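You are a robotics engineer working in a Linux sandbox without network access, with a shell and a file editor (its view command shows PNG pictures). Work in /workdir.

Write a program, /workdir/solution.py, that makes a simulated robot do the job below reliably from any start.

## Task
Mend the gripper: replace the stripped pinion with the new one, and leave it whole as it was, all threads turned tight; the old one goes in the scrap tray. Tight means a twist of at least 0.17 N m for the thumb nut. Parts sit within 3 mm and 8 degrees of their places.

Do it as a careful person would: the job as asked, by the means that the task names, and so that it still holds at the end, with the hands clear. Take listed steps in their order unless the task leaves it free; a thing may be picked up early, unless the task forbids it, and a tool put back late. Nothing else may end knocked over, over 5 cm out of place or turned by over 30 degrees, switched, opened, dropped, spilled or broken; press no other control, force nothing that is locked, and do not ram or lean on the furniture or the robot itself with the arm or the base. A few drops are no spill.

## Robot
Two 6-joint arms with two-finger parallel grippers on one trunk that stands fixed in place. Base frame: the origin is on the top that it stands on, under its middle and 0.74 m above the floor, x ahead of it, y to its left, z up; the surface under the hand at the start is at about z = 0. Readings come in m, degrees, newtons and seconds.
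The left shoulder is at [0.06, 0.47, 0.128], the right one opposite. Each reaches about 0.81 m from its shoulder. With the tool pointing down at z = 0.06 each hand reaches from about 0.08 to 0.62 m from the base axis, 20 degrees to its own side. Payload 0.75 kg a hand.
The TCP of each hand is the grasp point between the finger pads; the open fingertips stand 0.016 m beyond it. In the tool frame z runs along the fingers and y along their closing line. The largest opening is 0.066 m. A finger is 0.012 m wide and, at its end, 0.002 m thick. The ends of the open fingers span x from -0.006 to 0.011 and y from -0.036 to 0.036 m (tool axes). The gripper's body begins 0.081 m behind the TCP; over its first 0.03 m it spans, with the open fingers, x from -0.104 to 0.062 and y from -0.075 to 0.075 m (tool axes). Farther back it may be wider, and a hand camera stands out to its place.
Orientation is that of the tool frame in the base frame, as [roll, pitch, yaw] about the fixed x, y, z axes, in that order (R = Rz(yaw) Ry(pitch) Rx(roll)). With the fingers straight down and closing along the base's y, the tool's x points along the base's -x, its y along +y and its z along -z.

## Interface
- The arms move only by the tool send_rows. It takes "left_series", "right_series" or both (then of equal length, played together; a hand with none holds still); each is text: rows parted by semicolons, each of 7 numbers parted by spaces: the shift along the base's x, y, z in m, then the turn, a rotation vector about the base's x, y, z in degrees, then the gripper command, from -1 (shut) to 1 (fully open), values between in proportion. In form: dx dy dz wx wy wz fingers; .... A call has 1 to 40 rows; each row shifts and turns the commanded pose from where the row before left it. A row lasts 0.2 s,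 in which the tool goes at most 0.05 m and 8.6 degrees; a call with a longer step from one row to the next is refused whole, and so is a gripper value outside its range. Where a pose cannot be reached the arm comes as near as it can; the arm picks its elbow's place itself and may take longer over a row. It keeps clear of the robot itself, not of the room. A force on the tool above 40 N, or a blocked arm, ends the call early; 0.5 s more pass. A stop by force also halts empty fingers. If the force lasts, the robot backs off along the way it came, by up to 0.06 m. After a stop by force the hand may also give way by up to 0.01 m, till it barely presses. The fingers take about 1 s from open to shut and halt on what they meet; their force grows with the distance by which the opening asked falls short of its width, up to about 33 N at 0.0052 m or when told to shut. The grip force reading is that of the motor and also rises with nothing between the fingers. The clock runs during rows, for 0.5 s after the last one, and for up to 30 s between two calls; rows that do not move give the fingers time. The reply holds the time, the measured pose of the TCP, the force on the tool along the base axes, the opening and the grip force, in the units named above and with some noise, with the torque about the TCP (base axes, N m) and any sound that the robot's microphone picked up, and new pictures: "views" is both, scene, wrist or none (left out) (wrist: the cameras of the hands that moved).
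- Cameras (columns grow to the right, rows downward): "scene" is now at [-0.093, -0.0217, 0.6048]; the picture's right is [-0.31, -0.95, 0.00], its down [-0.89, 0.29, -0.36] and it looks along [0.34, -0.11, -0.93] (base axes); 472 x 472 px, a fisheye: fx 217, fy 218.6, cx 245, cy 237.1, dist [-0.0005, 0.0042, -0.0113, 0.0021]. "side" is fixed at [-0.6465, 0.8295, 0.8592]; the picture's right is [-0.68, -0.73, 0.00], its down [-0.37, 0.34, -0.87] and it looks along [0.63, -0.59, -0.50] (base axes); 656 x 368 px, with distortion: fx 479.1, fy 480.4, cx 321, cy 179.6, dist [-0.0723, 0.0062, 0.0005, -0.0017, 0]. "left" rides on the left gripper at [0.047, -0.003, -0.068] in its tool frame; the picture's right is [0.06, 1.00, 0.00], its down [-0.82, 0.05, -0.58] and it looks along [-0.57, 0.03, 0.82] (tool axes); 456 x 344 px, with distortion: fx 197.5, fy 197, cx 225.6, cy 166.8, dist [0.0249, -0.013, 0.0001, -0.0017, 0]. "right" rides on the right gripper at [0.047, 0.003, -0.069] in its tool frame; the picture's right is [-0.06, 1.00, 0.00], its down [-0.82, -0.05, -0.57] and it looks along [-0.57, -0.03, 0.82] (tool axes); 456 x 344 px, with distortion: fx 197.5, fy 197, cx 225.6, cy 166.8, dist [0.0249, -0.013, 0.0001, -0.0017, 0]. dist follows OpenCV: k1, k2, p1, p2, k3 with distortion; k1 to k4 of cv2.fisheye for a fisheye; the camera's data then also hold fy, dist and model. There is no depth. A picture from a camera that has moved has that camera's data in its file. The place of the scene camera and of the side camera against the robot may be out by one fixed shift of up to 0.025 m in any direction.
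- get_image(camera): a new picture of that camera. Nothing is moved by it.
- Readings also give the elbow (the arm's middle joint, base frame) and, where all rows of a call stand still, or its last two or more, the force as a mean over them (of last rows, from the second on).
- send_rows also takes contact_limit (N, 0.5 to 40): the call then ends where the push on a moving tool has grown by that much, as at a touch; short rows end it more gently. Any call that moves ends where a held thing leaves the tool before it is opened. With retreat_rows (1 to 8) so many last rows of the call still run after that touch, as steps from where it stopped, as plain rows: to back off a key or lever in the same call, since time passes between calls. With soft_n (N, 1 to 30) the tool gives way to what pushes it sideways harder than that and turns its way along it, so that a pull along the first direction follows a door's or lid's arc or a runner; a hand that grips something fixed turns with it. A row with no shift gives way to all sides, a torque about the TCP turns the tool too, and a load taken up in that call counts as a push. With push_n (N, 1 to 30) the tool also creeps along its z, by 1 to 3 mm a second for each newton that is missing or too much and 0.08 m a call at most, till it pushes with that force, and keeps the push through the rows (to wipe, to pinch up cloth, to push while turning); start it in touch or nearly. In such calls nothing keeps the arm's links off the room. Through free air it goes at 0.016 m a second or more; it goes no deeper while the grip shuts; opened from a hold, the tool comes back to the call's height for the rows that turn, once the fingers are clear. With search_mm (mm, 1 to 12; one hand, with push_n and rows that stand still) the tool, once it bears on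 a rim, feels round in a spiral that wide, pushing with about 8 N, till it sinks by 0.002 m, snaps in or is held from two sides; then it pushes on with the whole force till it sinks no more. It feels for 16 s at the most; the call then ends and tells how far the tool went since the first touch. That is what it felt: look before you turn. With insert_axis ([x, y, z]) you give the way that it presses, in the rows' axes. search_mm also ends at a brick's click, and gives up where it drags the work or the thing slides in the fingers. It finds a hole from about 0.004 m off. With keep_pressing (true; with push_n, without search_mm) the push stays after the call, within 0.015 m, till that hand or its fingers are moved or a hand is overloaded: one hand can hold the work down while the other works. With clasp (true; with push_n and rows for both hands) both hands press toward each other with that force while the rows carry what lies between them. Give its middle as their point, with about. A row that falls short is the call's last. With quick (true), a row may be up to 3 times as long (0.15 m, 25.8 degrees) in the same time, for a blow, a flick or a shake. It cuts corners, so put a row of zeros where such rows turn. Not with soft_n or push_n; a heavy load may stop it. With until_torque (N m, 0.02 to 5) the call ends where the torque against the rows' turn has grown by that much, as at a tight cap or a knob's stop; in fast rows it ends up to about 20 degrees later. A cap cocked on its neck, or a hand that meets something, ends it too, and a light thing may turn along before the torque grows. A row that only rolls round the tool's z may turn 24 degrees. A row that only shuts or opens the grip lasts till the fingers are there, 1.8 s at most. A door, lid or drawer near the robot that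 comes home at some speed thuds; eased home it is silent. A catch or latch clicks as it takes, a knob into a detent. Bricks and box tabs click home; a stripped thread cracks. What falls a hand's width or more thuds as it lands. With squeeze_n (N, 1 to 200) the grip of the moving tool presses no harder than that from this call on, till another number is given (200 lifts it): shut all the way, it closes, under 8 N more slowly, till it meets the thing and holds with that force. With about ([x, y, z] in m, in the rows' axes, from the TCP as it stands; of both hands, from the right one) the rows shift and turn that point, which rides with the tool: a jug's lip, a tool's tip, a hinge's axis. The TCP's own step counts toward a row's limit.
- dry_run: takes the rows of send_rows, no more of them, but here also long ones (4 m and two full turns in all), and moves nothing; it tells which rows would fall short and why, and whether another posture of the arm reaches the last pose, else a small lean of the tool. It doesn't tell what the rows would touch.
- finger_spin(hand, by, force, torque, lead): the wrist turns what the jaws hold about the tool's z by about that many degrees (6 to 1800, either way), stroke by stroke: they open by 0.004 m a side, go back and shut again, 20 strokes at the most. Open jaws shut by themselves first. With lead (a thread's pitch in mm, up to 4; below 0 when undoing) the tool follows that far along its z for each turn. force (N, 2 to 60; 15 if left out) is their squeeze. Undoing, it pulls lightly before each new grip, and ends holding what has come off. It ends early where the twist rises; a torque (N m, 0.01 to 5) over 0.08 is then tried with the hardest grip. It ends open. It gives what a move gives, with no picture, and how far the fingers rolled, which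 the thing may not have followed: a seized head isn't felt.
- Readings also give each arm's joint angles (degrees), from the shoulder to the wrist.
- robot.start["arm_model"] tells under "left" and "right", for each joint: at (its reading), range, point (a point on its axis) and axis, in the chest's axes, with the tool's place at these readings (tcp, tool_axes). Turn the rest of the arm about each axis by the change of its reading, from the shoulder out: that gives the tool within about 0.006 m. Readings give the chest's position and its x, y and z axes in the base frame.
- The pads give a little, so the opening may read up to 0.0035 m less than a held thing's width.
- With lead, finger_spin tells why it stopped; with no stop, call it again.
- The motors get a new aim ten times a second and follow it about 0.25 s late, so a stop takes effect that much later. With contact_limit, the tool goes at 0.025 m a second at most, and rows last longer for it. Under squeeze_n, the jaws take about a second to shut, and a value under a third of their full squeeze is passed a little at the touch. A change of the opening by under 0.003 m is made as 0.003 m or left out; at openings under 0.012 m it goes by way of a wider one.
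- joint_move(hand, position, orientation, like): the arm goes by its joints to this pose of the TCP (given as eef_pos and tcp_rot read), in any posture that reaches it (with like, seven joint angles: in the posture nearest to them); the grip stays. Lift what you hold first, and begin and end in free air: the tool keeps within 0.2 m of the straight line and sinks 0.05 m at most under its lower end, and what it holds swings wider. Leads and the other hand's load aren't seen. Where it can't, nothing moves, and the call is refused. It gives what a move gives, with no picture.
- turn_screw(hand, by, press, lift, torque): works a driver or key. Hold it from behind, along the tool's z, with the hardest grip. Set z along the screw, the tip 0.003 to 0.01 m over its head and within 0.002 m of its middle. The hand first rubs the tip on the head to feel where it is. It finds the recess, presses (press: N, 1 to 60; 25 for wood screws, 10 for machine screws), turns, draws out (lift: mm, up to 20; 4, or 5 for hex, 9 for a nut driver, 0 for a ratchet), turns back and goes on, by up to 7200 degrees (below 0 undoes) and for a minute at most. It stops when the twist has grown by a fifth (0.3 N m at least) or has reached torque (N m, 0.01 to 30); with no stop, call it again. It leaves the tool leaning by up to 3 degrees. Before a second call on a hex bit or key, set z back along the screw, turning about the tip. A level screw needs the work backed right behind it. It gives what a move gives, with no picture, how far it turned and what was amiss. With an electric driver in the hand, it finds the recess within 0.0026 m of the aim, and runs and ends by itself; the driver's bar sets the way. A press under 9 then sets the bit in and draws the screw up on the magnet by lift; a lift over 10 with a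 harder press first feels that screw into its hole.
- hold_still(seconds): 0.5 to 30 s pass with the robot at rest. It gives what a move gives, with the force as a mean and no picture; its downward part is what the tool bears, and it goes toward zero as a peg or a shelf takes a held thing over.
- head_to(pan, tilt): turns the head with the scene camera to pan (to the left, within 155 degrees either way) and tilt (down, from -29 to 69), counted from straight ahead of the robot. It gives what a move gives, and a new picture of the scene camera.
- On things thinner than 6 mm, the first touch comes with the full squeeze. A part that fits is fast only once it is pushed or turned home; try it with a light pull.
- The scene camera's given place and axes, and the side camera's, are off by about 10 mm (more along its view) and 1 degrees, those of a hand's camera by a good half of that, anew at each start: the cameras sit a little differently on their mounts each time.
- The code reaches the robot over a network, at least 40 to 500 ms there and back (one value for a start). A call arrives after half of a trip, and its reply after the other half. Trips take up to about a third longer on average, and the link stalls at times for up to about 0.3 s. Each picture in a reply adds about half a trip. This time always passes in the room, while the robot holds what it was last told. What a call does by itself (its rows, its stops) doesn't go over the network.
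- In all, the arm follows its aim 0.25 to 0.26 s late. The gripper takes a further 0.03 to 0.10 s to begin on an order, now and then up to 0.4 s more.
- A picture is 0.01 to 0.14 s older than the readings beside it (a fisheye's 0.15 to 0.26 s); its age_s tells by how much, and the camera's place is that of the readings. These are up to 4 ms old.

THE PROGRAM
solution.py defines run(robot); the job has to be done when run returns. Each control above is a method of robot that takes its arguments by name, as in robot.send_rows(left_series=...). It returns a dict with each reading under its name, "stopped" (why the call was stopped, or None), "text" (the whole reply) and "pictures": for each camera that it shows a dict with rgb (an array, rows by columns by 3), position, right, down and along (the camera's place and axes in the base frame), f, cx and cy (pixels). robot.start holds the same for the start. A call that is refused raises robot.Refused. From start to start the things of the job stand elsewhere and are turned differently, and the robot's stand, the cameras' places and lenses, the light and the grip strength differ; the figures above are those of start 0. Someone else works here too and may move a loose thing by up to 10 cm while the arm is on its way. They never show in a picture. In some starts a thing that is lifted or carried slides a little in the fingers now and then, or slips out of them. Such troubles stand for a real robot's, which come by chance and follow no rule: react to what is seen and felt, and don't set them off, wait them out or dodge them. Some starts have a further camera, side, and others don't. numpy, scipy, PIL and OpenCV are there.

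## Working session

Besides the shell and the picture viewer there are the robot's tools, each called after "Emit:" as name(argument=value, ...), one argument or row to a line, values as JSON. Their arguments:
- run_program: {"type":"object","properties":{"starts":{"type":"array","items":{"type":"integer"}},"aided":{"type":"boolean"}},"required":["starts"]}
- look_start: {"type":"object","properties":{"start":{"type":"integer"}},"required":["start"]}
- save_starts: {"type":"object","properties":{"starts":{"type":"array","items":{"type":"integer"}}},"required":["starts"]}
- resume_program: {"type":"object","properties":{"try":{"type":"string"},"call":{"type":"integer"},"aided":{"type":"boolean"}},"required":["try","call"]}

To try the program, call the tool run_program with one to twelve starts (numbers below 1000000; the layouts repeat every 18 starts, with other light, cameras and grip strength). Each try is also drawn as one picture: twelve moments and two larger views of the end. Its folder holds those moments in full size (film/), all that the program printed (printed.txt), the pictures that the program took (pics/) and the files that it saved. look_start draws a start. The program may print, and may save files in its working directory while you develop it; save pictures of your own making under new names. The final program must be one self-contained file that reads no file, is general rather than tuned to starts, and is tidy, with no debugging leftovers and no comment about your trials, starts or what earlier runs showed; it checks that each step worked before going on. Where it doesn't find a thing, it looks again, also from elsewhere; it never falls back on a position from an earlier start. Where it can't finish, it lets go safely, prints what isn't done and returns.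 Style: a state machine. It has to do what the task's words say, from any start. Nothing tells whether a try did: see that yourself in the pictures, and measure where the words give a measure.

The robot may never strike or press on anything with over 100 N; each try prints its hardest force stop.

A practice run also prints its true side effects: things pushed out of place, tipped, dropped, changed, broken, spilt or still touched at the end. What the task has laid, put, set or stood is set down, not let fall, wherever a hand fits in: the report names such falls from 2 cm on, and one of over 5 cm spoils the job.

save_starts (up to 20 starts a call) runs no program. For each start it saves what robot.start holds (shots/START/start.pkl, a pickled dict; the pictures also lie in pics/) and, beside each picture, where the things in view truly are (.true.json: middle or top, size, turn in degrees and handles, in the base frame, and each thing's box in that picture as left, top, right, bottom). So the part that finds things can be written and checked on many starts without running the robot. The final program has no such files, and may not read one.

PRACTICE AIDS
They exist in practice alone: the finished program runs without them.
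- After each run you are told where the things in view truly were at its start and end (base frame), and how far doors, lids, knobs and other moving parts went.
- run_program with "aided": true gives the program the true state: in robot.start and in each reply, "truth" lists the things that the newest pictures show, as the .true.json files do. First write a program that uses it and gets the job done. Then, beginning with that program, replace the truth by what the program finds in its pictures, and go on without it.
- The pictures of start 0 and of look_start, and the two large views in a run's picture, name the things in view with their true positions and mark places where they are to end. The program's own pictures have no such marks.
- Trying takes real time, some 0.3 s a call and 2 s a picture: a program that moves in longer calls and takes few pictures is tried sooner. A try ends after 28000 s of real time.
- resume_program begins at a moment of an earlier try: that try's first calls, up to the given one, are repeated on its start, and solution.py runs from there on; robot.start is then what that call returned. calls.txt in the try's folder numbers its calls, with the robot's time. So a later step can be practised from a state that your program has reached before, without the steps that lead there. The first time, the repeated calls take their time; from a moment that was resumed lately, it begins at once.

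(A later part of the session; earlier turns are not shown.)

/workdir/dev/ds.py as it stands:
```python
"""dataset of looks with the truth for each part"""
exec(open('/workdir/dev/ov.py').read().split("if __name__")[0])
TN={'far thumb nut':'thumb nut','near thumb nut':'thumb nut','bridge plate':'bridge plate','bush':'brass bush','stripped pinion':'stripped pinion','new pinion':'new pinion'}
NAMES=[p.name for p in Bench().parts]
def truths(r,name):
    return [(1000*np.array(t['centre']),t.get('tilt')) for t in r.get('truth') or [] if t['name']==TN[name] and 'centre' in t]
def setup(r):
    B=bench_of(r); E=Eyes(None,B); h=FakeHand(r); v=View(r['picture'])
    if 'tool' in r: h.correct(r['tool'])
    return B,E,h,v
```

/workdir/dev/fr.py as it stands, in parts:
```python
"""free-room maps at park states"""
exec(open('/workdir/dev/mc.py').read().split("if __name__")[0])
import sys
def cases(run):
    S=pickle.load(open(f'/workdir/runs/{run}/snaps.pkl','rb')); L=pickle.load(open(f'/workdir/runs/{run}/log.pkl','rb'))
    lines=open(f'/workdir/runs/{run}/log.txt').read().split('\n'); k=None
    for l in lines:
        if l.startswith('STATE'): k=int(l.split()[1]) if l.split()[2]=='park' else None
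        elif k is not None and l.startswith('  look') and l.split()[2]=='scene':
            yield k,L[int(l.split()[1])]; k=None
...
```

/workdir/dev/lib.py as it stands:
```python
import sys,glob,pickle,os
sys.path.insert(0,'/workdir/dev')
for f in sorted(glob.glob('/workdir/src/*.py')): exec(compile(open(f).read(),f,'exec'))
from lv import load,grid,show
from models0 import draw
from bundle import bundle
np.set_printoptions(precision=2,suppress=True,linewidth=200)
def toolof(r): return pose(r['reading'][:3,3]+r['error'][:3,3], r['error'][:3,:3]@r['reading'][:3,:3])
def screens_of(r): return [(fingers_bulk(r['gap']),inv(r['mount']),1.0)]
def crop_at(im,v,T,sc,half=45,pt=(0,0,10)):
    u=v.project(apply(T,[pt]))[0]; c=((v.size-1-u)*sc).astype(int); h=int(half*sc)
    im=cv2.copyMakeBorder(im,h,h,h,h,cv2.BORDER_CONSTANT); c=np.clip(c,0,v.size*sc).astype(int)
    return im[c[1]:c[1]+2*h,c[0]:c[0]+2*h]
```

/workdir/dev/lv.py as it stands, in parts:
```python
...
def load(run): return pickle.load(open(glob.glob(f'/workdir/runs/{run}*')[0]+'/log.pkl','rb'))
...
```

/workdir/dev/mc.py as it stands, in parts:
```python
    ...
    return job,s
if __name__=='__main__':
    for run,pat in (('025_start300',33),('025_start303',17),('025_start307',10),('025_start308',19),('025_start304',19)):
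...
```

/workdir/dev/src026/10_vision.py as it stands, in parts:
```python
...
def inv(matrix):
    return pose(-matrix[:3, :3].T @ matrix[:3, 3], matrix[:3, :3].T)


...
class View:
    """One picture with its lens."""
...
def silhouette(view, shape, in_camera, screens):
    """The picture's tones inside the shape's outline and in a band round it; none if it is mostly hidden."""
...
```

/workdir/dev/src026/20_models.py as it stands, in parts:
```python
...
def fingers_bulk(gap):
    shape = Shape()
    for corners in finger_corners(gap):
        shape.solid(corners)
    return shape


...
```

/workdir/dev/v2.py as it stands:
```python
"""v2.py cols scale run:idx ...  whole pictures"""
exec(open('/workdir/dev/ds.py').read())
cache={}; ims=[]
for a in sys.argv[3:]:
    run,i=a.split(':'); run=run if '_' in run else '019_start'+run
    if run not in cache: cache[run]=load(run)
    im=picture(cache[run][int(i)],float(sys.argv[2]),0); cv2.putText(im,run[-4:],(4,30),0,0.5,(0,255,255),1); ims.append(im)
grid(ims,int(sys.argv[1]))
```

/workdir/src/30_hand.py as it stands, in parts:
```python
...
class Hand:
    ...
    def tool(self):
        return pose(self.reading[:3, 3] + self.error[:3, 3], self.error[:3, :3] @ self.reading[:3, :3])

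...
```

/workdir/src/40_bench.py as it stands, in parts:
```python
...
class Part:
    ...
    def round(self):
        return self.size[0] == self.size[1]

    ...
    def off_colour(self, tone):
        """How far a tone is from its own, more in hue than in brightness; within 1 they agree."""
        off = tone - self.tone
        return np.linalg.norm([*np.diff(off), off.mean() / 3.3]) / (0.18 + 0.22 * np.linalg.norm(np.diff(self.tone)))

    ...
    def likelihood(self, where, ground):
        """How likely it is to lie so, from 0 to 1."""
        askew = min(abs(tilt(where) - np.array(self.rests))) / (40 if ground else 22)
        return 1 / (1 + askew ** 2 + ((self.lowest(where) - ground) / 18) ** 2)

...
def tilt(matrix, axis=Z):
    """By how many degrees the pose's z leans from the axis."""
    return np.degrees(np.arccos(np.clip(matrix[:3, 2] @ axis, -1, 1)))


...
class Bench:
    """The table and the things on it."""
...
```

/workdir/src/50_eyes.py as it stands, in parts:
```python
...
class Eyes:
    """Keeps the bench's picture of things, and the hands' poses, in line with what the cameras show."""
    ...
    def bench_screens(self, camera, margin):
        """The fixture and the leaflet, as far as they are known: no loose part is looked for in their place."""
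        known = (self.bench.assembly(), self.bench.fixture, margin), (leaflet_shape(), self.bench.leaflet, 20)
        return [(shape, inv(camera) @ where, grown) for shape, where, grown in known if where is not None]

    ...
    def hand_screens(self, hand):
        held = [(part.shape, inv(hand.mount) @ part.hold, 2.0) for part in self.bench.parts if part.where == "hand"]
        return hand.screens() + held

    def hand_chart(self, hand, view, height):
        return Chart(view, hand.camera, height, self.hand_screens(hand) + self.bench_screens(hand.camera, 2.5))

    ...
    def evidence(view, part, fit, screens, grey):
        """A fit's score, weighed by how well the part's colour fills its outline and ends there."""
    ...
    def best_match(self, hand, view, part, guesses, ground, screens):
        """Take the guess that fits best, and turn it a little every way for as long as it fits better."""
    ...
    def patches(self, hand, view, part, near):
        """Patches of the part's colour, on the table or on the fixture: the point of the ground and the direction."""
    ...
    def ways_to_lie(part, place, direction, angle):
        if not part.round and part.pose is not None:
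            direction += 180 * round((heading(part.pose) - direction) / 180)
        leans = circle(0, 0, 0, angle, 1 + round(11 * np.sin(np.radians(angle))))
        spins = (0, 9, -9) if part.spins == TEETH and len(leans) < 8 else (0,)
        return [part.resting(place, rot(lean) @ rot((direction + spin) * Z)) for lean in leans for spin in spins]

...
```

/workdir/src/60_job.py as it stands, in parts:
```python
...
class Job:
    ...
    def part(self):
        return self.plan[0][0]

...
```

```bash
cd /workdir; f=runs/028_start405/log.txt; a=$(grep -n "TROUBLE" $f | head -1 | cut -d: -f1);  sed -n "$((a-16)),$((a))p" $f | sed "s/np.int64//g" | cut -c1-300; n=$(sed -n "1,${a}p" $f | grep "^  look" | tail -1 | awk '{print $2}'); python3 dev/v2.py 3 1 028_start405:$((n-1)) 028_start405:$n 028_start405:$((n+1))
```

```text
    t 1774.1 r p [ 111.1 -213.9  181.8] r [ 0.3 -0.2 -0.1] gap 36.7 gf 0.0 F [0.6, 3.5, 3.4] tw 0.03 q5 79.1 
    t 1776.1 r p [ 111.  -214.2  181.8] r [ 0.2 -0.1 -0.1] gap 65.8 gf 0.1 F [0.4, 2.4, 0.8] tw -0.03 q5 79.1 
    t 1776.9 r p [ 111.  -214.2  181.8] r [ 0.2 -0.1 -0.1] gap 65.8 gf 0.0 F [-1.5, 1.8, 1.2] tw 0.01 q5 79.1 
  look 139 right t 1776.9
    truth [('new pinio', [140, 30, 84], 89.0, 0), ('bridge pl', [140, 31, 110], -90.0, 0), ('thumb nut', [101, -209, 10], -176.0, 0), ('thumb nut', [176, 30, 124], -115.0, 0), ('stripped ', [220, -175, 14], -50.0, 0)]
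    see_again near thumb nut True [((0.96), (143))] 1 at [ 107.22 -211.98    1.8 ] tilt 5.0 yaw 89.8 0.1s
    t 1778.1 r p [ 111.  -214.2  181.8] r [ 0.2 -0.1 -0.1] gap 65.8 gf 0.1 F [-0.2, 2.8, 0.8] tw -0.03 q5 79.1 
    t 1780.6 r p [ 106.5 -211.7  114.7] r [ 0.4 -5.1  1.6] gap 65.8 gf 0.0 F [0.3, 1.1, 2.9] tw -0.01 q5 84.4 
  look 140 right t 1780.6
    truth [('new pinio', [140, 30, 84], 89.0, 0), ('bridge pl', [140, 31, 110], -90.0, 0), ('thumb nut', [101, -209, 10], -176.0, 0), ('thumb nut', [176, 30, 124], -115.0, 0), ('stripped ', [220, -175, 14], -50.0, 0)]
    see_again near thumb nut True [((0.82), (143))] 1 at [ 108.4  -212.6     0.68] tilt 4.5 yaw 89.4 0.1s
    t 1782.5 r p [ 106.4 -211.9  114.5] r [ 0.4 -5.1  1.6] gap 38.9 gf 0.1 F [-0.4, 1.8, 2.5] tw 0.00 q5 84.4 
    t 1785.1 r p [ 105.8 -213.6   67.4] r [-0.6 -4.5  0.8] gap 38.9 gf 0.0 F [-0.2, -1.5, 0.0] tw 0.01 q5 85.8 
  look 141 right t 1785.1
    truth [('new pinio', [140, 30, 84], 89.0, 0), ('bridge pl', [140, 31, 110], -90.0, 0), ('thumb nut', [125, -164, 10], -176.0, 0), ('thumb nut', [176, 30, 124], -115.0, 0), ('stripped ', [220, -175, 14], -50.0, 0)]
    see_again near thumb nut False [((0.0), (0))] 1 at [ 108.4  -212.6     0.68] tilt 4.5 yaw 89.4 0.1s
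TROUBLE pick_up Trouble("the near thumb nut isn't where it was")
```

View /tmp/m.png

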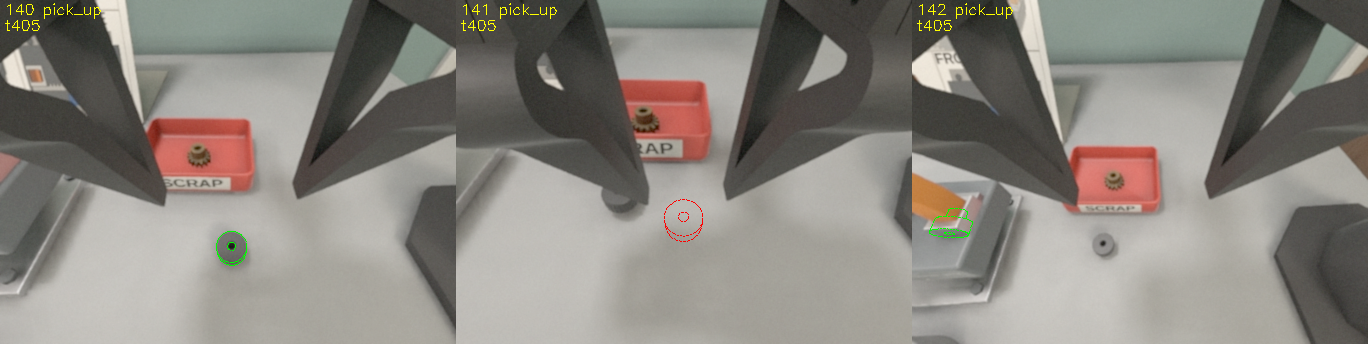

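```bash
cd /workdir; cat > dev/sp1.py <<'E'
"""replay spot on logged looks: python sp1.py run:look:partIndex"""
exec(open('/workdir/dev/mc.py').read().split("if __name__")[0])
class FH:
    def __init__(s,r): s.mount=r['mount']; s.gap=r['gap']; s.tool=r.get('tool',toolof(r)); s.camera=s.tool@s.mount
    def screens(s): return [(fingers_bulk(s.gap), inv(s.mount), 1.0)]
def setup(run,n):
    r=pickle.load(open(f'/workdir/runs/{run}/log.pkl','rb'))[n]; B=Bench(); b=r['bench']
    B.fixture,B.leaflet,B.tray=b['fixture'],b['leaflet'],b['tray']
    for p,(w,po,ri,ho) in zip(B.parts,b['parts']): p.where,p.pose,p.rise,p.hold=w,po,ri,ho
    return r,B,Eyes(None,B),FH(r),View(r['picture'])
if __name__=='__main__':
  for a in sys.argv[1:]:
    run,n,i=a.split(':'); r,B,eyes,hand,view=setup(run,int(n)); part=B.parts[int(i)]; part.where='lost'
    print(a,[(t['name'],[round(1000*c) for c in t['centre']]) for t in r['truth'] if 'centre' in t and t['name'][-3:]==part.name[-3:]])
    screens = eyes.hand_screens(hand) + eyes.bench_screens(hand.camera, 1.5); grey=eyes.hand_chart(hand, view, 0).grey
    for (place,direction),angle in itertools.product(eyes.patches(hand,view,part,None),{*part.rests, 28, *[152] * (180 in part.rests)}):
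        fit,found=eyes.best_match(hand,view,part,eyes.ways_to_lie(part,place,direction,angle),place[2],screens)
        inner,band=silhouette(view,part.shape,fit.pose,screens)
        if min(len(inner),len(band))<30: continue
        tone,around=np.median(inner,axis=0),np.median(band,axis=0)
        print(np.array(place).round(),angle,'tilt %.0f sup %.2f score %.0f ev %.0f lik %.2f'%(tilt(found),fit.support,fit.score,eyes.evidence(view,part,fit,screens,grey),part.likelihood(found,place[2])),'tone',tone-grey,tone-around,'off %.2f %.2f'%(part.off_colour(tone-grey),part.off_colour(tone-around)))
E
OPENBLAS_NUM_THREADS=1 python3 dev/sp1.py 028_start405:142:1; f=runs/028_start405/log.txt; a=$(grep -n "TROUBLE" $f | head -1 | cut -d: -f1);  sed -n "$((a)),$((a+90))p" $f | grep "look\|spot\|see_" | sed "s/np.int64//g" | cut -c1-150
```

```text
028_start405:142:1 [('thumb nut', [125, -164, 10]), ('thumb nut', [176, 30, 124])]
[ 129. -168.    0.] 0 tilt 6 sup 0.96 score 181 ev 0 lik 0.92 tone [-0.36 -0.38 -0.36] [-0.33 -0.34 -0.33] off 1.12 1.17
[ 129. -168.    0.] 180 tilt 172 sup 0.59 score 129 ev 0 lik 0.70 tone [-0.36 -0.38 -0.36] [-0.32 -0.33 -0.32] off 1.12 1.18
[ 129. -168.    0.] 152 tilt 170 sup 0.60 score 133 ev 0 lik 0.65 tone [-0.36 -0.38 -0.36] [-0.33 -0.34 -0.33] off 1.12 1.17
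[ 129. -168.    0.] 57 tilt 56 sup 0.70 score 112 ev 0 lik 0.92 tone [-0.36 -0.38 -0.36] [-0.34 -0.35 -0.34] off 1.12 1.15
[ 129. -168.    0.] 90 tilt 96 sup 0.38 score 57 ev 0 lik 0.91 tone [-0.36 -0.37 -0.35] [-0.32 -0.32 -0.32] off 1.13 1.19
[ 129. -168.    0.] 28 tilt 5 sup 0.95 score 178 ev 0 lik 0.93 tone [-0.36 -0.38 -0.36] [-0.33 -0.33 -0.33] off 1.12 1.17
[ 172. -173.    0.] 0 tilt 2 sup 0.16 score -12 ev 0 lik 0.99 tone [-0.13 -0.2  -0.22] [-0.09 -0.05 -0.04] off 1.48 1.63
[ 172. -173.    0.] 180 tilt 156 sup 0.30 score 25 ev 0 lik 0.45 tone [ 0.02 -0.34 -0.4 ] [0.01 0.04 0.04] off 2.40 1.78
[ 172. -173.    0.] 152 tilt 123 sup 0.45 score 53 ev 0 lik 0.30 tone [-0.19 -0.31 -0.38] [-0.16 -0.11 -0.12] off 1.47 1.53
[ 172. -173.    0.] 57 tilt 52 sup 0.42 score 68 ev 0 lik 0.91 tone [-0.1  -0.29 -0.33] [-0.06  0.08  0.1 ] off 1.71 1.95
[ 172. -173.    0.] 90 tilt 85 sup 0.36 score 44 ev 0 lik 0.94 tone [ 0.12 -0.36 -0.42] [0.14 0.07 0.05] off 2.96 1.91
[ 172. -173.    0.] 28 tilt 56 sup 0.36 score 45 ev 0 lik 0.99 tone [-0.17 -0.24 -0.31] [-0.13 -0.08 -0.11] off 1.46 1.57
[112. -54.   0.] 0 tilt 2 sup 0.14 score -20 ev 0 lik 0.99 tone [-0.55 -0.57 -0.59] [-0.24 -0.24 -0.26] off 0.82 1.33
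[112. -54.   0.] 180 tilt 178 sup 0.17 score -9 ev 0 lik 0.99 tone [-0.39 -0.41 -0.44] [-0.07 -0.07 -0.09] off 1.07 1.60
[112. -54.   0.] 152 tilt 123 sup 0.75 score 69 ev 11 lik 0.30 tone [-0.64 -0.66 -0.69] [-0.15 -0.14 -0.14] off 0.69 1.48
[112. -54.   0.] 57 tilt 63 sup 0.54 score 62 ev 23 lik 0.93 tone [-0.71 -0.73 -0.76] [-0.12 -0.13 -0.13] off 0.58 1.51
[112. -54.   0.] 90 tilt 103 sup 0.31 score 26 ev 11 lik 0.74 tone [-0.68 -0.7  -0.73] [-0.21 -0.2  -0.2 ] off 0.63 1.38
[112. -54.   0.] 28 tilt 17 sup 0.19 score -0 ev 0 lik 0.63 tone [-0.67 -0.69 -0.72] [-0.12 -0.12 -0.12] off 0.63 1.52
[141. -53.   0.] 0 tilt 2 sup 0.16 score -13 ev 0 lik 0.99 tone [-0.58 -0.61 -0.63] [-0.23 -0.24 -0.24] off 0.77 1.34
[141. -53.   0.] 180 tilt 175 sup 0.15 score -14 ev 0 lik 0.95 tone [-0.6  -0.62 -0.64] [-0.26 -0.27 -0.28] off 0.75 1.29
[141. -53.   0.] 152 tilt 125 sup 0.62 score 58 ev 12 lik 0.29 tone [-0.65 -0.68 -0.71] [-0.18 -0.18 -0.19] off 0.67 1.42
[141. -53.   0.] 57 tilt 62 sup 0.50 score 52 ev 16 lik 0.95 tone [-0.68 -0.71 -0.73] [-0.14 -0.15 -0.15] off 0.62 1.48
[141. -53.   0.] 90 tilt 92 sup 0.19 score -2 ev 0 lik 0.99 tone [-0.67 -0.7  -0.72] [-0.23 -0.24 -0.24] off 0.64 1.33
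[141. -53.   0.] 28 tilt 57 sup 0.69 score 75 ev 0 lik 0.98 tone [-0.53 -0.55 -0.57] [-0.07 -0.06 -0.06] off 0.84 1.61
[122. -44.  76.] 0 tilt 43 sup 0.33 score 13 ev 0 lik 0.87 tone [-0.31 -0.28 -0.25] [-0.06 -0.03 -0.02] off 1.27 1.66
[122. -44.  76.] 180 tilt 178 sup 0.12 score -24 ev 0 lik 1.00 tone [-0.36 -0.34 -0.31] [-0.08 -0.06 -0.05] off 1.17 1.62
[122. -44.  76.] 152 tilt 152 sup 0.23 score 7 ev 0 lik 0.67 tone [-0.35 -0.34 -0.32] [-0.1  -0.07 -0.06] off 1.16 1.60
[122. -44.  76.] 57 tilt 57 sup 0.30 score 18 ev 0 lik 0.99 tone [-0.3  -0.27 -0.24] [-0.02  0.01  0.03] off 1.29 1.73
[122. -44.  76.] 90 tilt 78 sup 0.30 score 26 ev 0 lik 0.92 tone [-0.34 -0.32 -0.28] [-0.1  -0.05 -0.05] off 1.21 1.63
[122. -44.  76.] 28 tilt 33 sup 0.29 score 16 ev 0 lik 0.72 tone [-0.31 -0.28 -0.24] [-0.08 -0.03 -0.02] off 1.27 1.67
[144. -45.  76.] 152 tilt 131 sup 0.81 score 72 ev 0 lik 0.48 tone [-0.13 -0.34 -0.34] [0.23 0.08 0.08] off 1.69 2.10
[132. -44.  76.] 90 tilt 94 sup 0.39 score 45 ev 24 lik 0.99 tone [-0.47 -0.49 -0.51] [-0.13 -0.15 -0.18] off 0.93 1.49
  look 142 right t 1800.9
    spot near thumb nut True [((0.96), (170)), ((0.95), (169)), ((0.95), (168))] 673 at [143.82 -47.58  89.25] tilt 93.5 yaw 77.9 6.6s
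  look 143 right t 1820.2
    spot near thumb nut False [((0.89), (33)), ((0.83), (39)), ((0.82), (42))] 238 at [143.82 -47.58  89.25] tilt 93.5 yaw 77.9 2.5s
  look 144 scene
  look 145 right t 1836.4
    spot near thumb nut False [] 0 at [143.82 -47.58  89.25] tilt 93.5 yaw 77.9 0.3s
  look 146 right t 1847.8
    spot near thumb nut True [((1.0), (146)), ((1.0), (146)), ((1.0), (141))] 578 at [ 131.51 -168.39   -0.46] tilt 6.3 yaw -142.1 6.1s
  look 147 right t 1860.0
    spot near thumb nut True [((0.79), (110)), ((0.79), (133)), ((0.79), (133))] 329 at [ 130.28 -168.62   -1.68] tilt 0.5 yaw -147.2 4.0s
  look 148 right t 1874.9
    see_again near thumb nut True [((0.86), (150))] 1 at [ 130.5  -167.77   -3.07] tilt 0.7 yaw -147.3 0.1s
  look 149 right t 1879.7
    see_again near thumb nut True [((0.68), (119))] 1 at [ 129.63 -167.64   -1.41] tilt 1.3 yaw -147.2 0.1s
  look 150 right t 1883.7
    see_again near thumb nut True [((0.75), (131))] 1 at [ 128.84 -167.1    -0.62] tilt 5.2 yaw -147.0 0.1s
  look 151 right t 1887.4
    see_again near thumb nut True [((0.72), (126))] 1 at [ 127.95 -167.11   -0.69] tilt 5.6 yaw -146.9 0.1s
  look 152 right t 1897.5
    see_hold near thumb nut True [((0.7), (83))] 1 hold [-0.1  -0.2  21.81] [ -0.77  -0.34 118.1 ] 0.0s
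```

```bash
cd /workdir; ls; wc -l src/*.py; cat dev/build.sh; cat src/10_vision.py src/20_models.py
```

```text
__pycache__
dev
pics
runs
shots
solution.py
src
start0
  291 src/10_vision.py
  146 src/20_models.py
   76 src/25_map.py
  286 src/30_hand.py
  212 src/40_bench.py
  259 src/50_eyes.py
  556 src/60_job.py
 1826 total
#!/bin/bash
# build.sh [extra files]: concatenates src and the extra files into solution.py
cd /workdir; cat src/*.py "$@" > solution.py; python3 -m py_compile solution.py
import contextlib
import itertools
from dataclasses import dataclass

import cv2
import numpy as np
from scipy.spatial import ConvexHull
from scipy.spatial.transform import Rotation

X, Y, Z = np.eye(3)


# ---------------------------------------------------------------- geometry

def rot(vector):
    return Rotation.from_rotvec(vector, degrees=True).as_matrix()


def turn_of(matrix):
    return Rotation.from_matrix(matrix[:3, :3]).as_rotvec(degrees=True)


def pose(place=(0, 0, 0), axes=None):
    matrix = np.eye(4)
    matrix[:3, 3] = place
    if axes is not None:
        matrix[:3, :3] = axes
    return matrix


def inv(matrix):
    return pose(-matrix[:3, :3].T @ matrix[:3, 3], matrix[:3, :3].T)


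def apply(matrix, points):
    return np.asarray(points, float) @ matrix[:3, :3].T + matrix[:3, 3]


def unit(vectors):
    return vectors / np.maximum(np.linalg.norm(vectors, axis=-1, keepdims=True), 1e-9)


def circle(x, y, z, radius, count, phase=0.0):
    angles = np.radians(phase) + np.arange(count) * 2 * np.pi / count
    return np.c_[x + radius * np.cos(angles), y + radius * np.sin(angles), np.full(count, z)]


def rectangle(x0, x1, y0, y1, z):
    return np.array([(x0, y0, z), (x1, y0, z), (x1, y1, z), (x0, y1, z)], float)


class Shape:
    """Edge samples, to be matched in pictures, and convex solids, which hide things."""

    def __init__(self, step=1.3):
        self.step = step
        self.rows = np.zeros((0, 8))      # point, tangent, radius of a round flank, weight
        self.solids = []

    def line(self, a, b, radius=0.0, weight=1.0):
        a, b = np.array(a, float), np.array(b, float)
        count = max(1, int(np.linalg.norm(b - a) / self.step))
        points = a + np.outer((np.arange(count) + 0.5) / count, b - a)
        rest = np.tile([*unit(b - a), radius, weight], (count, 1))
        self.rows = np.vstack([self.rows, np.c_[points, rest]])

    def loop(self, corners, weight=1.0):
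        for a, b in zip(corners, np.roll(corners, -1, axis=0)):
            self.line(a, b, weight=weight)

    def ring(self, x, y, z, radius, weight=1.0):
        points = circle(x, y, z, radius, max(12, int(2 * np.pi * radius / self.step)))
        tangents = unit(np.cross(Z, points - (x, y, z)))
        self.rows = np.vstack([self.rows, np.c_[points, tangents, np.tile([0, weight], (len(points), 1))]])

    def rod(self, a, b, radius, weight=1.0):
        self.line(a, b, radius, weight)
        self.line(a, b, -radius, weight)

    def solid(self, *point_sets):
        planes = ConvexHull(np.vstack(point_sets)).equations
        self.solids.append(planes[np.unique(planes.round(4), axis=0, return_index=True)[1]])

    def prism(self, lower, upper, weight=1.0):
        self.solid(lower, upper)
        self.loop(lower, weight)
        self.loop(upper, weight)
        for a, b in zip(lower, upper):
            self.line(a, b, weight=weight)

    def box(self, x0, x1, y0, y1, z0, z1, weight=1.0):
        self.prism(rectangle(x0, x1, y0, y1, z0), rectangle(x0, x1, y0, y1, z1), weight)

    def cylinder(self, x, y, z0, z1, radius, weight=1.0):
        self.solid(circle(x, y, z0, radius, 18), circle(x, y, z1, radius, 18))
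        self.ring(x, y, z0, radius, weight)
        self.ring(x, y, z1, radius, weight)
        self.rod((x, y, z0), (x, y, z1), radius, weight)

    def add(self, other, where=np.eye(4)):
        rows = other.rows.copy()
        rows[:, :3] = apply(where, rows[:, :3])
        rows[:, 3:6] = rows[:, 3:6] @ where[:3, :3].T
        self.rows = np.vstack([self.rows, rows])
        self.solids += [planes @ inv(where) for planes in other.solids]
        return self

    def contour(self, in_camera):
        """The edge samples and their tangents in the camera's frame."""
        points = apply(in_camera, self.rows[:, :3])
        tangents = self.rows[:, 3:6] @ in_camera[:3, :3].T
        radius = self.rows[:, 6:7]
        across = points - tangents * np.sum(points * tangents, axis=1, keepdims=True)
        sine = np.minimum(abs(radius) / np.maximum(np.linalg.norm(across, axis=1, keepdims=True), 1e-6), 1)
        side = unit(np.cross(tangents, points))
        return points + radius * np.sqrt(1 - sine ** 2) * side - abs(radius) * sine * unit(across), tangents

    def hides(self, in_camera, points, margin):
        """Which points of the camera's frame lie behind the solids, grown by margin."""
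        if not self.solids or not len(points):
            return np.zeros(len(points), bool)
        planes = np.vstack(self.solids) @ inv(in_camera)
        starts = np.cumsum([0] + [len(s) for s in self.solids[:-1]])
        slope = (points @ planes[:, :3].T).astype(np.float32)
        slope[slope == 0] = 1e-9
        cut = (margin - planes[:, 3]).astype(np.float32) / slope
        enter = np.maximum.reduceat(np.where(slope < 0, cut, 0), starts, axis=1)
        leave = np.minimum.reduceat(np.where(slope > 0, cut, 1), starts, axis=1)
        return (enter < leave).any(axis=1)


# ---------------------------------------------------------------- pictures

class View:
    """One picture with its lens."""

    def __init__(self, picture):
        self.rgb = np.ascontiguousarray(picture["rgb"])
        self.size = np.array(self.rgb.shape[1::-1])
        self.focal = np.array([picture["f"], picture.get("fy", picture["f"])])
        self.centre = np.array([picture["cx"], picture["cy"]])
        self.dist = np.array(picture.get("dist", np.zeros(5)), float)
        self.fisheye = picture.get("model") == "fisheye"
        self.given = pose(1000 * np.array(picture["position"]), Rotation.from_matrix(
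            np.array([picture["right"], picture["down"], picture["along"]]).T).as_matrix())
        self.smooth = cv2.GaussianBlur(self.rgb.astype(np.float32), (0, 0), 0.7)

    def project(self, points):
        points = np.atleast_2d(points)
        flat = points[:, :2] / np.maximum(points[:, 2:], 1e-3)
        square = np.sum(flat ** 2, axis=1, keepdims=True)
        if self.fisheye:
            angle = np.arctan(np.sqrt(square))
            bent = angle * (1 + sum(k * angle ** (2 * i + 2) for i, k in enumerate(self.dist)))
            return self.centre + self.focal * unit(flat) * bent
        k1, k2, p1, p2, k3 = self.dist
        square = np.minimum(square, 3.0)
        x, y = flat[:, :1], flat[:, 1:]
        skew = np.c_[2 * p1 * x * y + p2 * (square + 2 * x * x), p1 * (square + 2 * y * y) + 2 * p2 * x * y]
        return self.centre + self.focal * (flat * (1 + square * (k1 + square * (k2 + square * k3))) + skew)

    def rays(self, pixels):
        pixels = np.array(pixels, float).reshape(-1, 1, 2)
        lens = np.array([[self.focal[0], 0, self.centre[0]], [0, self.focal[1], self.centre[1]], [0, 0, 1]])
        undistort = cv2.fisheye.undistortPoints if self.fisheye else cv2.undistortPoints
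        flat = undistort(pixels, lens, self.dist).reshape(-1, 2)
        return unit(np.c_[flat, np.ones(len(flat))])

    def inside(self, pixels, border=3):
        return np.all((pixels >= border) & (pixels < self.size - border), axis=-1)

    def colours(self, pixels):
        pixels = np.atleast_2d(pixels).astype(np.float32)
        grid = pixels if pixels.ndim == 3 else pixels[:, None]
        found = cv2.remap(self.smooth, grid, None, cv2.INTER_LINEAR, borderMode=cv2.BORDER_REPLICATE)
        return found.reshape(*pixels.shape[:-1], 3)

    def edges(self, pixels, normals, reach):
        """Along each normal: the offset and the clarity (0 to 1) of every edge within reach."""
        offsets = np.arange(-reach - 1.5, reach + 1.6, 0.5)
        line = pixels[:, None] + offsets[None, :, None] * normals[:, None]
        along = (normals[:, ::-1] * (1, -1))[:, None]
        profile = sum(self.colours(line + k * along) for k in (-1, 0, 1)) / 3
        slope = np.linalg.norm(profile[:, 2:] - profile[:, :-2], axis=2)
        twist = np.linalg.norm(self.colours(line + along) - self.colours(line - along), axis=2)[:, 2:-2] / 2
        left, middle, right = slope[:, :-2], slope[:, 1:-1], slope[:, 2:]
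        peak = (middle > left) & (middle >= right)
        shift = 0.25 * (left - right) / np.minimum(left - 2 * middle + right, -1e-6)
        floor = 4.0 + 0.05 * profile[:, 2:-2].mean(axis=2)
        clarity = middle ** 2 / (middle ** 2 + floor ** 2 + 4 * twist ** 2)
        return offsets[2:-2] + np.clip(shift, -0.5, 0.5), np.where(peak, clarity, 0) ** 2


def outline(view, shape, in_camera, keep=slice(None)):
    """The shape's edge samples: in the camera's frame, as pixels, and their normals in the picture."""
    points, tangents = (part[keep] for part in shape.contour(in_camera))
    pixels = view.project(points)
    along = unit(view.project(points + 0.05 * tangents) - pixels)
    return points, pixels, along[:, ::-1] * (1, -1)


def visible(view, shape, in_camera, screens):
    points, tangents = shape.contour(in_camera)
    keep = np.flatnonzero((points[:, 2] > 15) & view.inside(view.project(points)) & (shape.rows[:, 7] > 0)
                          & (abs(np.sum(unit(points) * tangents, axis=1)) < 0.985))
    for screen, where, margin in [*screens, (shape, in_camera, -0.15)]:
        keep = keep[~screen.hides(where, points[keep], margin)]
    return keep


@dataclass
class Fit:
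    pose: np.ndarray = None     # the shape in the camera's frame
    count: int = 0              # how many of its visible edge samples the picture confirms
    missed: int = 0             # and how many it doesn't
    distinct: int = 0           # the confirmed ones, with those that coincide in the picture counted once

    @property
    def support(self):
        return self.count / max(self.count + self.missed, 1)

    @property
    def score(self):
        return 1.3 * self.distinct - 0.3 * self.missed


def fit_shape(view, shape, guess, frame, sigma, screens=(), reaches=(5, 3, 2, 1.5, 1.5), start=None):
    """Move the shape from its guess till its edges lie on those of the picture.

    sigma says how far the guess may be out: three turns about, and three shifts along, the axes of frame.
    """
    weights = 1 / np.array(sigma, float) ** 2
    now = guess if start is None else start
    result = Fit(now)
    for reach in reaches:
        keep = visible(view, shape, now, screens)
        if len(keep) < 8:
            return Fit(now)
        points, pixels, normals = outline(view, shape, now, keep)
        offsets, clarity = view.edges(pixels, normals, reach)
        local = apply(inv(frame), points)
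        moves = [np.radians(np.cross(axis, local)) for axis in (X, Y, Z)] + [X, Y, Z]
        jacobian = np.stack([np.sum((view.project(points + 0.01 * move @ frame[:3, :3].T) - pixels) * normals, axis=1)
                             for move in moves], axis=1) / 0.01
        gone = inv(frame) @ now @ inv(guess) @ frame
        gone = np.r_[turn_of(gone), gone[:3, 3]]
        step = np.zeros(6)
        rows = np.arange(len(keep))
        for width in reach * np.array([0.6, 0.45, 0.35, 0.3]):
            misses = offsets - (jacobian @ step)[:, None]
            scores = clarity / (1 + (misses / width) ** 2) ** 2
            best = scores.argmax(axis=1)
            trust = scores[rows, best] * shape.rows[keep, 7] / max(width, 0.6) ** 2
            normal = jacobian.T @ (jacobian * trust[:, None]) + np.diag(weights)
            step = step + np.linalg.solve(normal, jacobian.T @ (trust * misses[rows, best]) - weights * (gone + step))
        now = frame @ pose(step[3:], rot(step[:3])) @ inv(frame) @ now
        good = (abs(misses[rows, best]) < 0.8) & (clarity[rows, best] > 0.15)
        cells = np.round(pixels[good] * points[:, 2].mean() / view.focal / shape.step) @ (1, 10000)
        result = Fit(now, good.sum(), (~good).sum(), len(np.unique(cells)))
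    return result


def slide_shape(view, shape, guess, screens, reach):
    """The guess, shifted across the picture by up to reach pixels to where most of its edges are found."""
    keep = visible(view, shape, guess, screens)
    if len(keep) < 8:
        return guess
    keep = keep[::1 + len(keep) // 500]
    points, pixels, normals = outline(view, shape, guess, keep)
    offsets, clarity = view.edges(pixels, normals, round(reach * 1.45))
    clarity = cv2.GaussianBlur(clarity.astype(np.float32), (0, 0), 2.5, sigmaY=0.01)
    steps = np.arange(-reach, reach + 1.0)
    shifts = np.stack(np.meshgrid(steps, steps), axis=-1).reshape(-1, 2)
    columns = np.round(2 * (shifts @ normals.T) + (clarity.shape[1] - 1) / 2).astype(int)
    best = shifts[clarity[np.arange(len(keep)), np.clip(columns, 0, clarity.shape[1] - 1)].sum(axis=1).argmax()]
    return pose((*(best * np.median(points[:, 2]) / view.focal), 0)) @ guess


def silhouette(view, shape, in_camera, screens):
    """The picture's tones inside the shape's outline and in a band round it; none if it is mostly hidden."""
    points = apply(in_camera, shape.rows[:, :3])
    spots = view.project(points)
    pixels = np.stack(np.meshgrid(*np.linspace(spots.min(axis=0) - 8, spots.max(axis=0) + 8, 40).T), axis=-1)
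    pixels = pixels.reshape(-1, 2)
    rays, free = view.rays(pixels) * np.linalg.norm(points.mean(axis=0)), view.inside(pixels)
    for screen, where, margin in screens:
        free &= ~screen.hides(where, rays, margin)
    inner, rim, outer = (shape.hides(in_camera, 2 * rays, margin) for margin in (-0.6, 1.5, 5))
    free &= (free & inner).sum() > 0.45 * inner.sum()
    tones = np.log(view.colours(pixels) + 8)
    return tones[inner & free], tones[outer & ~rim & free]


# ---------------------------------------------------------------- the things (mm; origin under the middle, z up)

STUD_X = 36.0           # the studs stand on either side of the shaft
DECK = 74.0             # top of the housing
PLATE_TOP, SHAFT_TOP, STUD_TOP, JAW_TOP = 114.0, 117.0, 126.0, 151.5
TEETH = 14
RACK_PITCH = 2 * np.pi
LEAFLET_WIDTH, LEAFLET_HEIGHT, LEAFLET_LEAN = 420.0, 302.0, 28.5
TIP = 16.0              # fingertips beyond the TCP
PAD_X = 2.5             # middle of the finger pads, along the tool's x


def pin_shape(radius, tip_radius, bottom, top):
    shape = Shape()
    shape.solid(circle(0, 0, bottom, radius, 12), circle(0, 0, top - 2, radius, 12), circle(0, 0, top, tip_radius, 12))
    shape.rod(bottom * Z, (top - 2) * Z, radius)
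    shape.ring(0, 0, top, tip_radius)
    return shape


def fixture_shape():
    half = Shape()
    half.box(-15.7, 15.7, 54.4, 81.0, DECK, 89.6)
    jaw = [(60.3, 89.6), (80.9, 89.6), (80.9, 102.1), (67.1, JAW_TOP), (60.3, JAW_TOP)]
    half.prism(*[np.array([(x, y, z) for y, z in jaw]) for x in (-9.7, 9.7)])
    half.box(-8.9, 8.9, 57.4, 60.3, 120.2, JAW_TOP)
    half.solid(*[rectangle(-23.8, -16.5, -27.8, 79.8, z) for z in (DECK, 81.9)])
    for z in (DECK, 81.9):
        half.line((-23.8, -27.8, z), (-23.8, 79.8, z))
    for y in (-27.8, 79.8):
        half.line((-23.8, y, 81.9), (-16.5, y, 81.9))
    for y in RACK_PITCH * np.arange(-3.5, 8):
        for side in (-1, 1):
            half.line((-12.0, y + side * 0.7, 81.9), (-16.5, y + side * 2.4, 81.9))
    half.prism(circle(STUD_X, 0, DECK, 6.95, 6), circle(STUD_X, 0, 106, 6.95, 6))
    half.add(pin_shape(3.0, 2.0, 106, STUD_TOP), pose(STUD_X * X))
    shape = Shape(1.9)
    core = [rectangle(-42.6, 42.6, -81.5, 81.5, z) for z in (41, DECK - 3)]
    bulge = unit(np.array([way for way in np.ndindex(3, 3, 3) if way != (1, 1, 1)]) - 1.0)
    shape.solid(*[corner + 3 * bulge for corner in np.vstack(core)])
    for lower, upper in zip(*core):
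        shape.rod(lower, upper, 3)
    for corners in core:
        for a, b in zip(corners, np.roll(corners, 1, axis=0)):
            shape.rod(a, b, 3)
    shape.box(-63.5, 63.5, -73.6, 73.6, 0, 7.7)
    return shape.add(half).add(half, pose(axes=rot(180 * Z))).add(pin_shape(4.0, 2.6, DECK, SHAFT_TOP))


def plate_shape():
    shape = Shape()
    shape.box(-49, 49, -19.9, 19.9, 0, 8)
    for x, radius in ((-STUD_X, 3.8), (0, 4.9), (STUD_X, 3.8)):
        shape.ring(x, 0, 8, radius)
    return shape


def nut_shape():
    shape = Shape(0.9)
    shape.cylinder(0, 0, 0, 9.4, 6.55)
    shape.cylinder(0, 0, 9.4, 20, 12.5)
    for z in (0, 20):
        shape.ring(0, 0, z, 3.35)
    return shape


def bush_shape():
    shape = Shape(0.9)
    shape.cylinder(0, 0, 0, 11.4, 10.0)
    for z in (0, 11.4):
        shape.ring(0, 0, z, 4.4)
    return shape


def pinion_shape():
    """A tooth points along x."""
    tooth, lower = Shape(0.9), np.array([(11.5, -1.85, 0), (16, -0.8, 0), (16, 0.8, 0), (11.5, 1.85, 0)])
    upper = lower + 8 * Z
    tooth.solid(lower, upper)
    for k in range(3):
        tooth.line(upper[k], upper[k + 1])
        tooth.line(lower[k], lower[k + 1], weight=0.4)
    for k in (1, 2):
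        tooth.line(lower[k], upper[k], weight=0.6)
    shape = Shape(0.9)
    shape.solid(circle(0, 0, 0, 11.5, TEETH), circle(0, 0, 8, 11.5, TEETH))
    shape.cylinder(0, 0, 8, 20, 8.95)
    for z in (0, 20):
        shape.ring(0, 0, z, 4.25)
    for k in range(TEETH):
        shape.add(tooth, pose(axes=rot(k * 360 / TEETH * Z)))
    return shape


def leaflet_shape(step=6.0):
    """The leaflet's edge and the room behind it; the origin is the middle of its foot."""
    shape, side = Shape(step), LEAFLET_WIDTH / 2
    corners = rectangle(0, LEAFLET_HEIGHT, -side, side, 0) @ rot((90 - LEAFLET_LEAN) * Y)
    shape.loop(corners)
    shape.solid(corners + 2 * X, corners * (1, 1, 0) + 2 * X)
    return shape


def fingers_shape(gap):
    """The robot's own fingers in the tool's frame."""
    shape = Shape(0.9)
    for side in (1, -1):
        finger = Shape(0.9)
        finger.line((-1.4, 0.2, TIP), (-22.5, 5.85, -45))
        finger.line((-1.4, 0.2, TIP), (8.6, 0.2, TIP), weight=3)
        finger.line((8.6, 1.75, TIP), (16.0, 17, -20))
        shape.add(finger, pose((0, side * gap / 2, 0), np.diag([1.0, side, 1.0])))
    return shape


def finger_corners(gap):
    blade = [(-1.3, 0, TIP), (8.7, 0, TIP), (-1.3, 2, TIP), (8.7, 2, TIP),
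             (-26, 6, -55), (23, 6, -45), (23, 28, -45), (-26, 28, -55)]
    root = [(x, y, z) for x, z in ((-19, -40), (18, -30), (28, -45), (28, -80), (-19, -80)) for y in (4, 40)]
    return [(np.array(points) + (0, gap / 2, 0)) * (1, side, 1) for side in (1, -1) for points in (blade, root)]


def fingers_bulk(gap):
    shape = Shape()
    for corners in finger_corners(gap):
        shape.solid(corners)
    return shape


def skin(solids, spacing):
    """Points all over the faces of convex solids, given by their corners."""
    points = [np.vstack(solids)]
    for corners in solids:
        for a, b, c in corners[ConvexHull(corners).simplices]:
            count = 1 + int(np.linalg.norm([b - a, c - a, c - b], axis=1).max() / spacing)
            u, v = np.nonzero(np.add.outer(range(count + 1), range(count + 1)) <= count)
            points.append(a + (np.outer(u, b - a) + np.outer(v, c - a)) / count)
    points = np.vstack(points)
    return points[np.unique(np.round(points / spacing), axis=0, return_index=True)[1]]


BODY = skin([np.vstack([rectangle(*box[:4], z) for z in box[4:]]) for box in (
    (-40, 35, -76, 76, -115, -80), (-40, 40, -40, 40, -240, -115),
    (-105, -40, -26, 26, -140, -88), (34, 63, -16, 16, -92, -60))], 10.0)
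```

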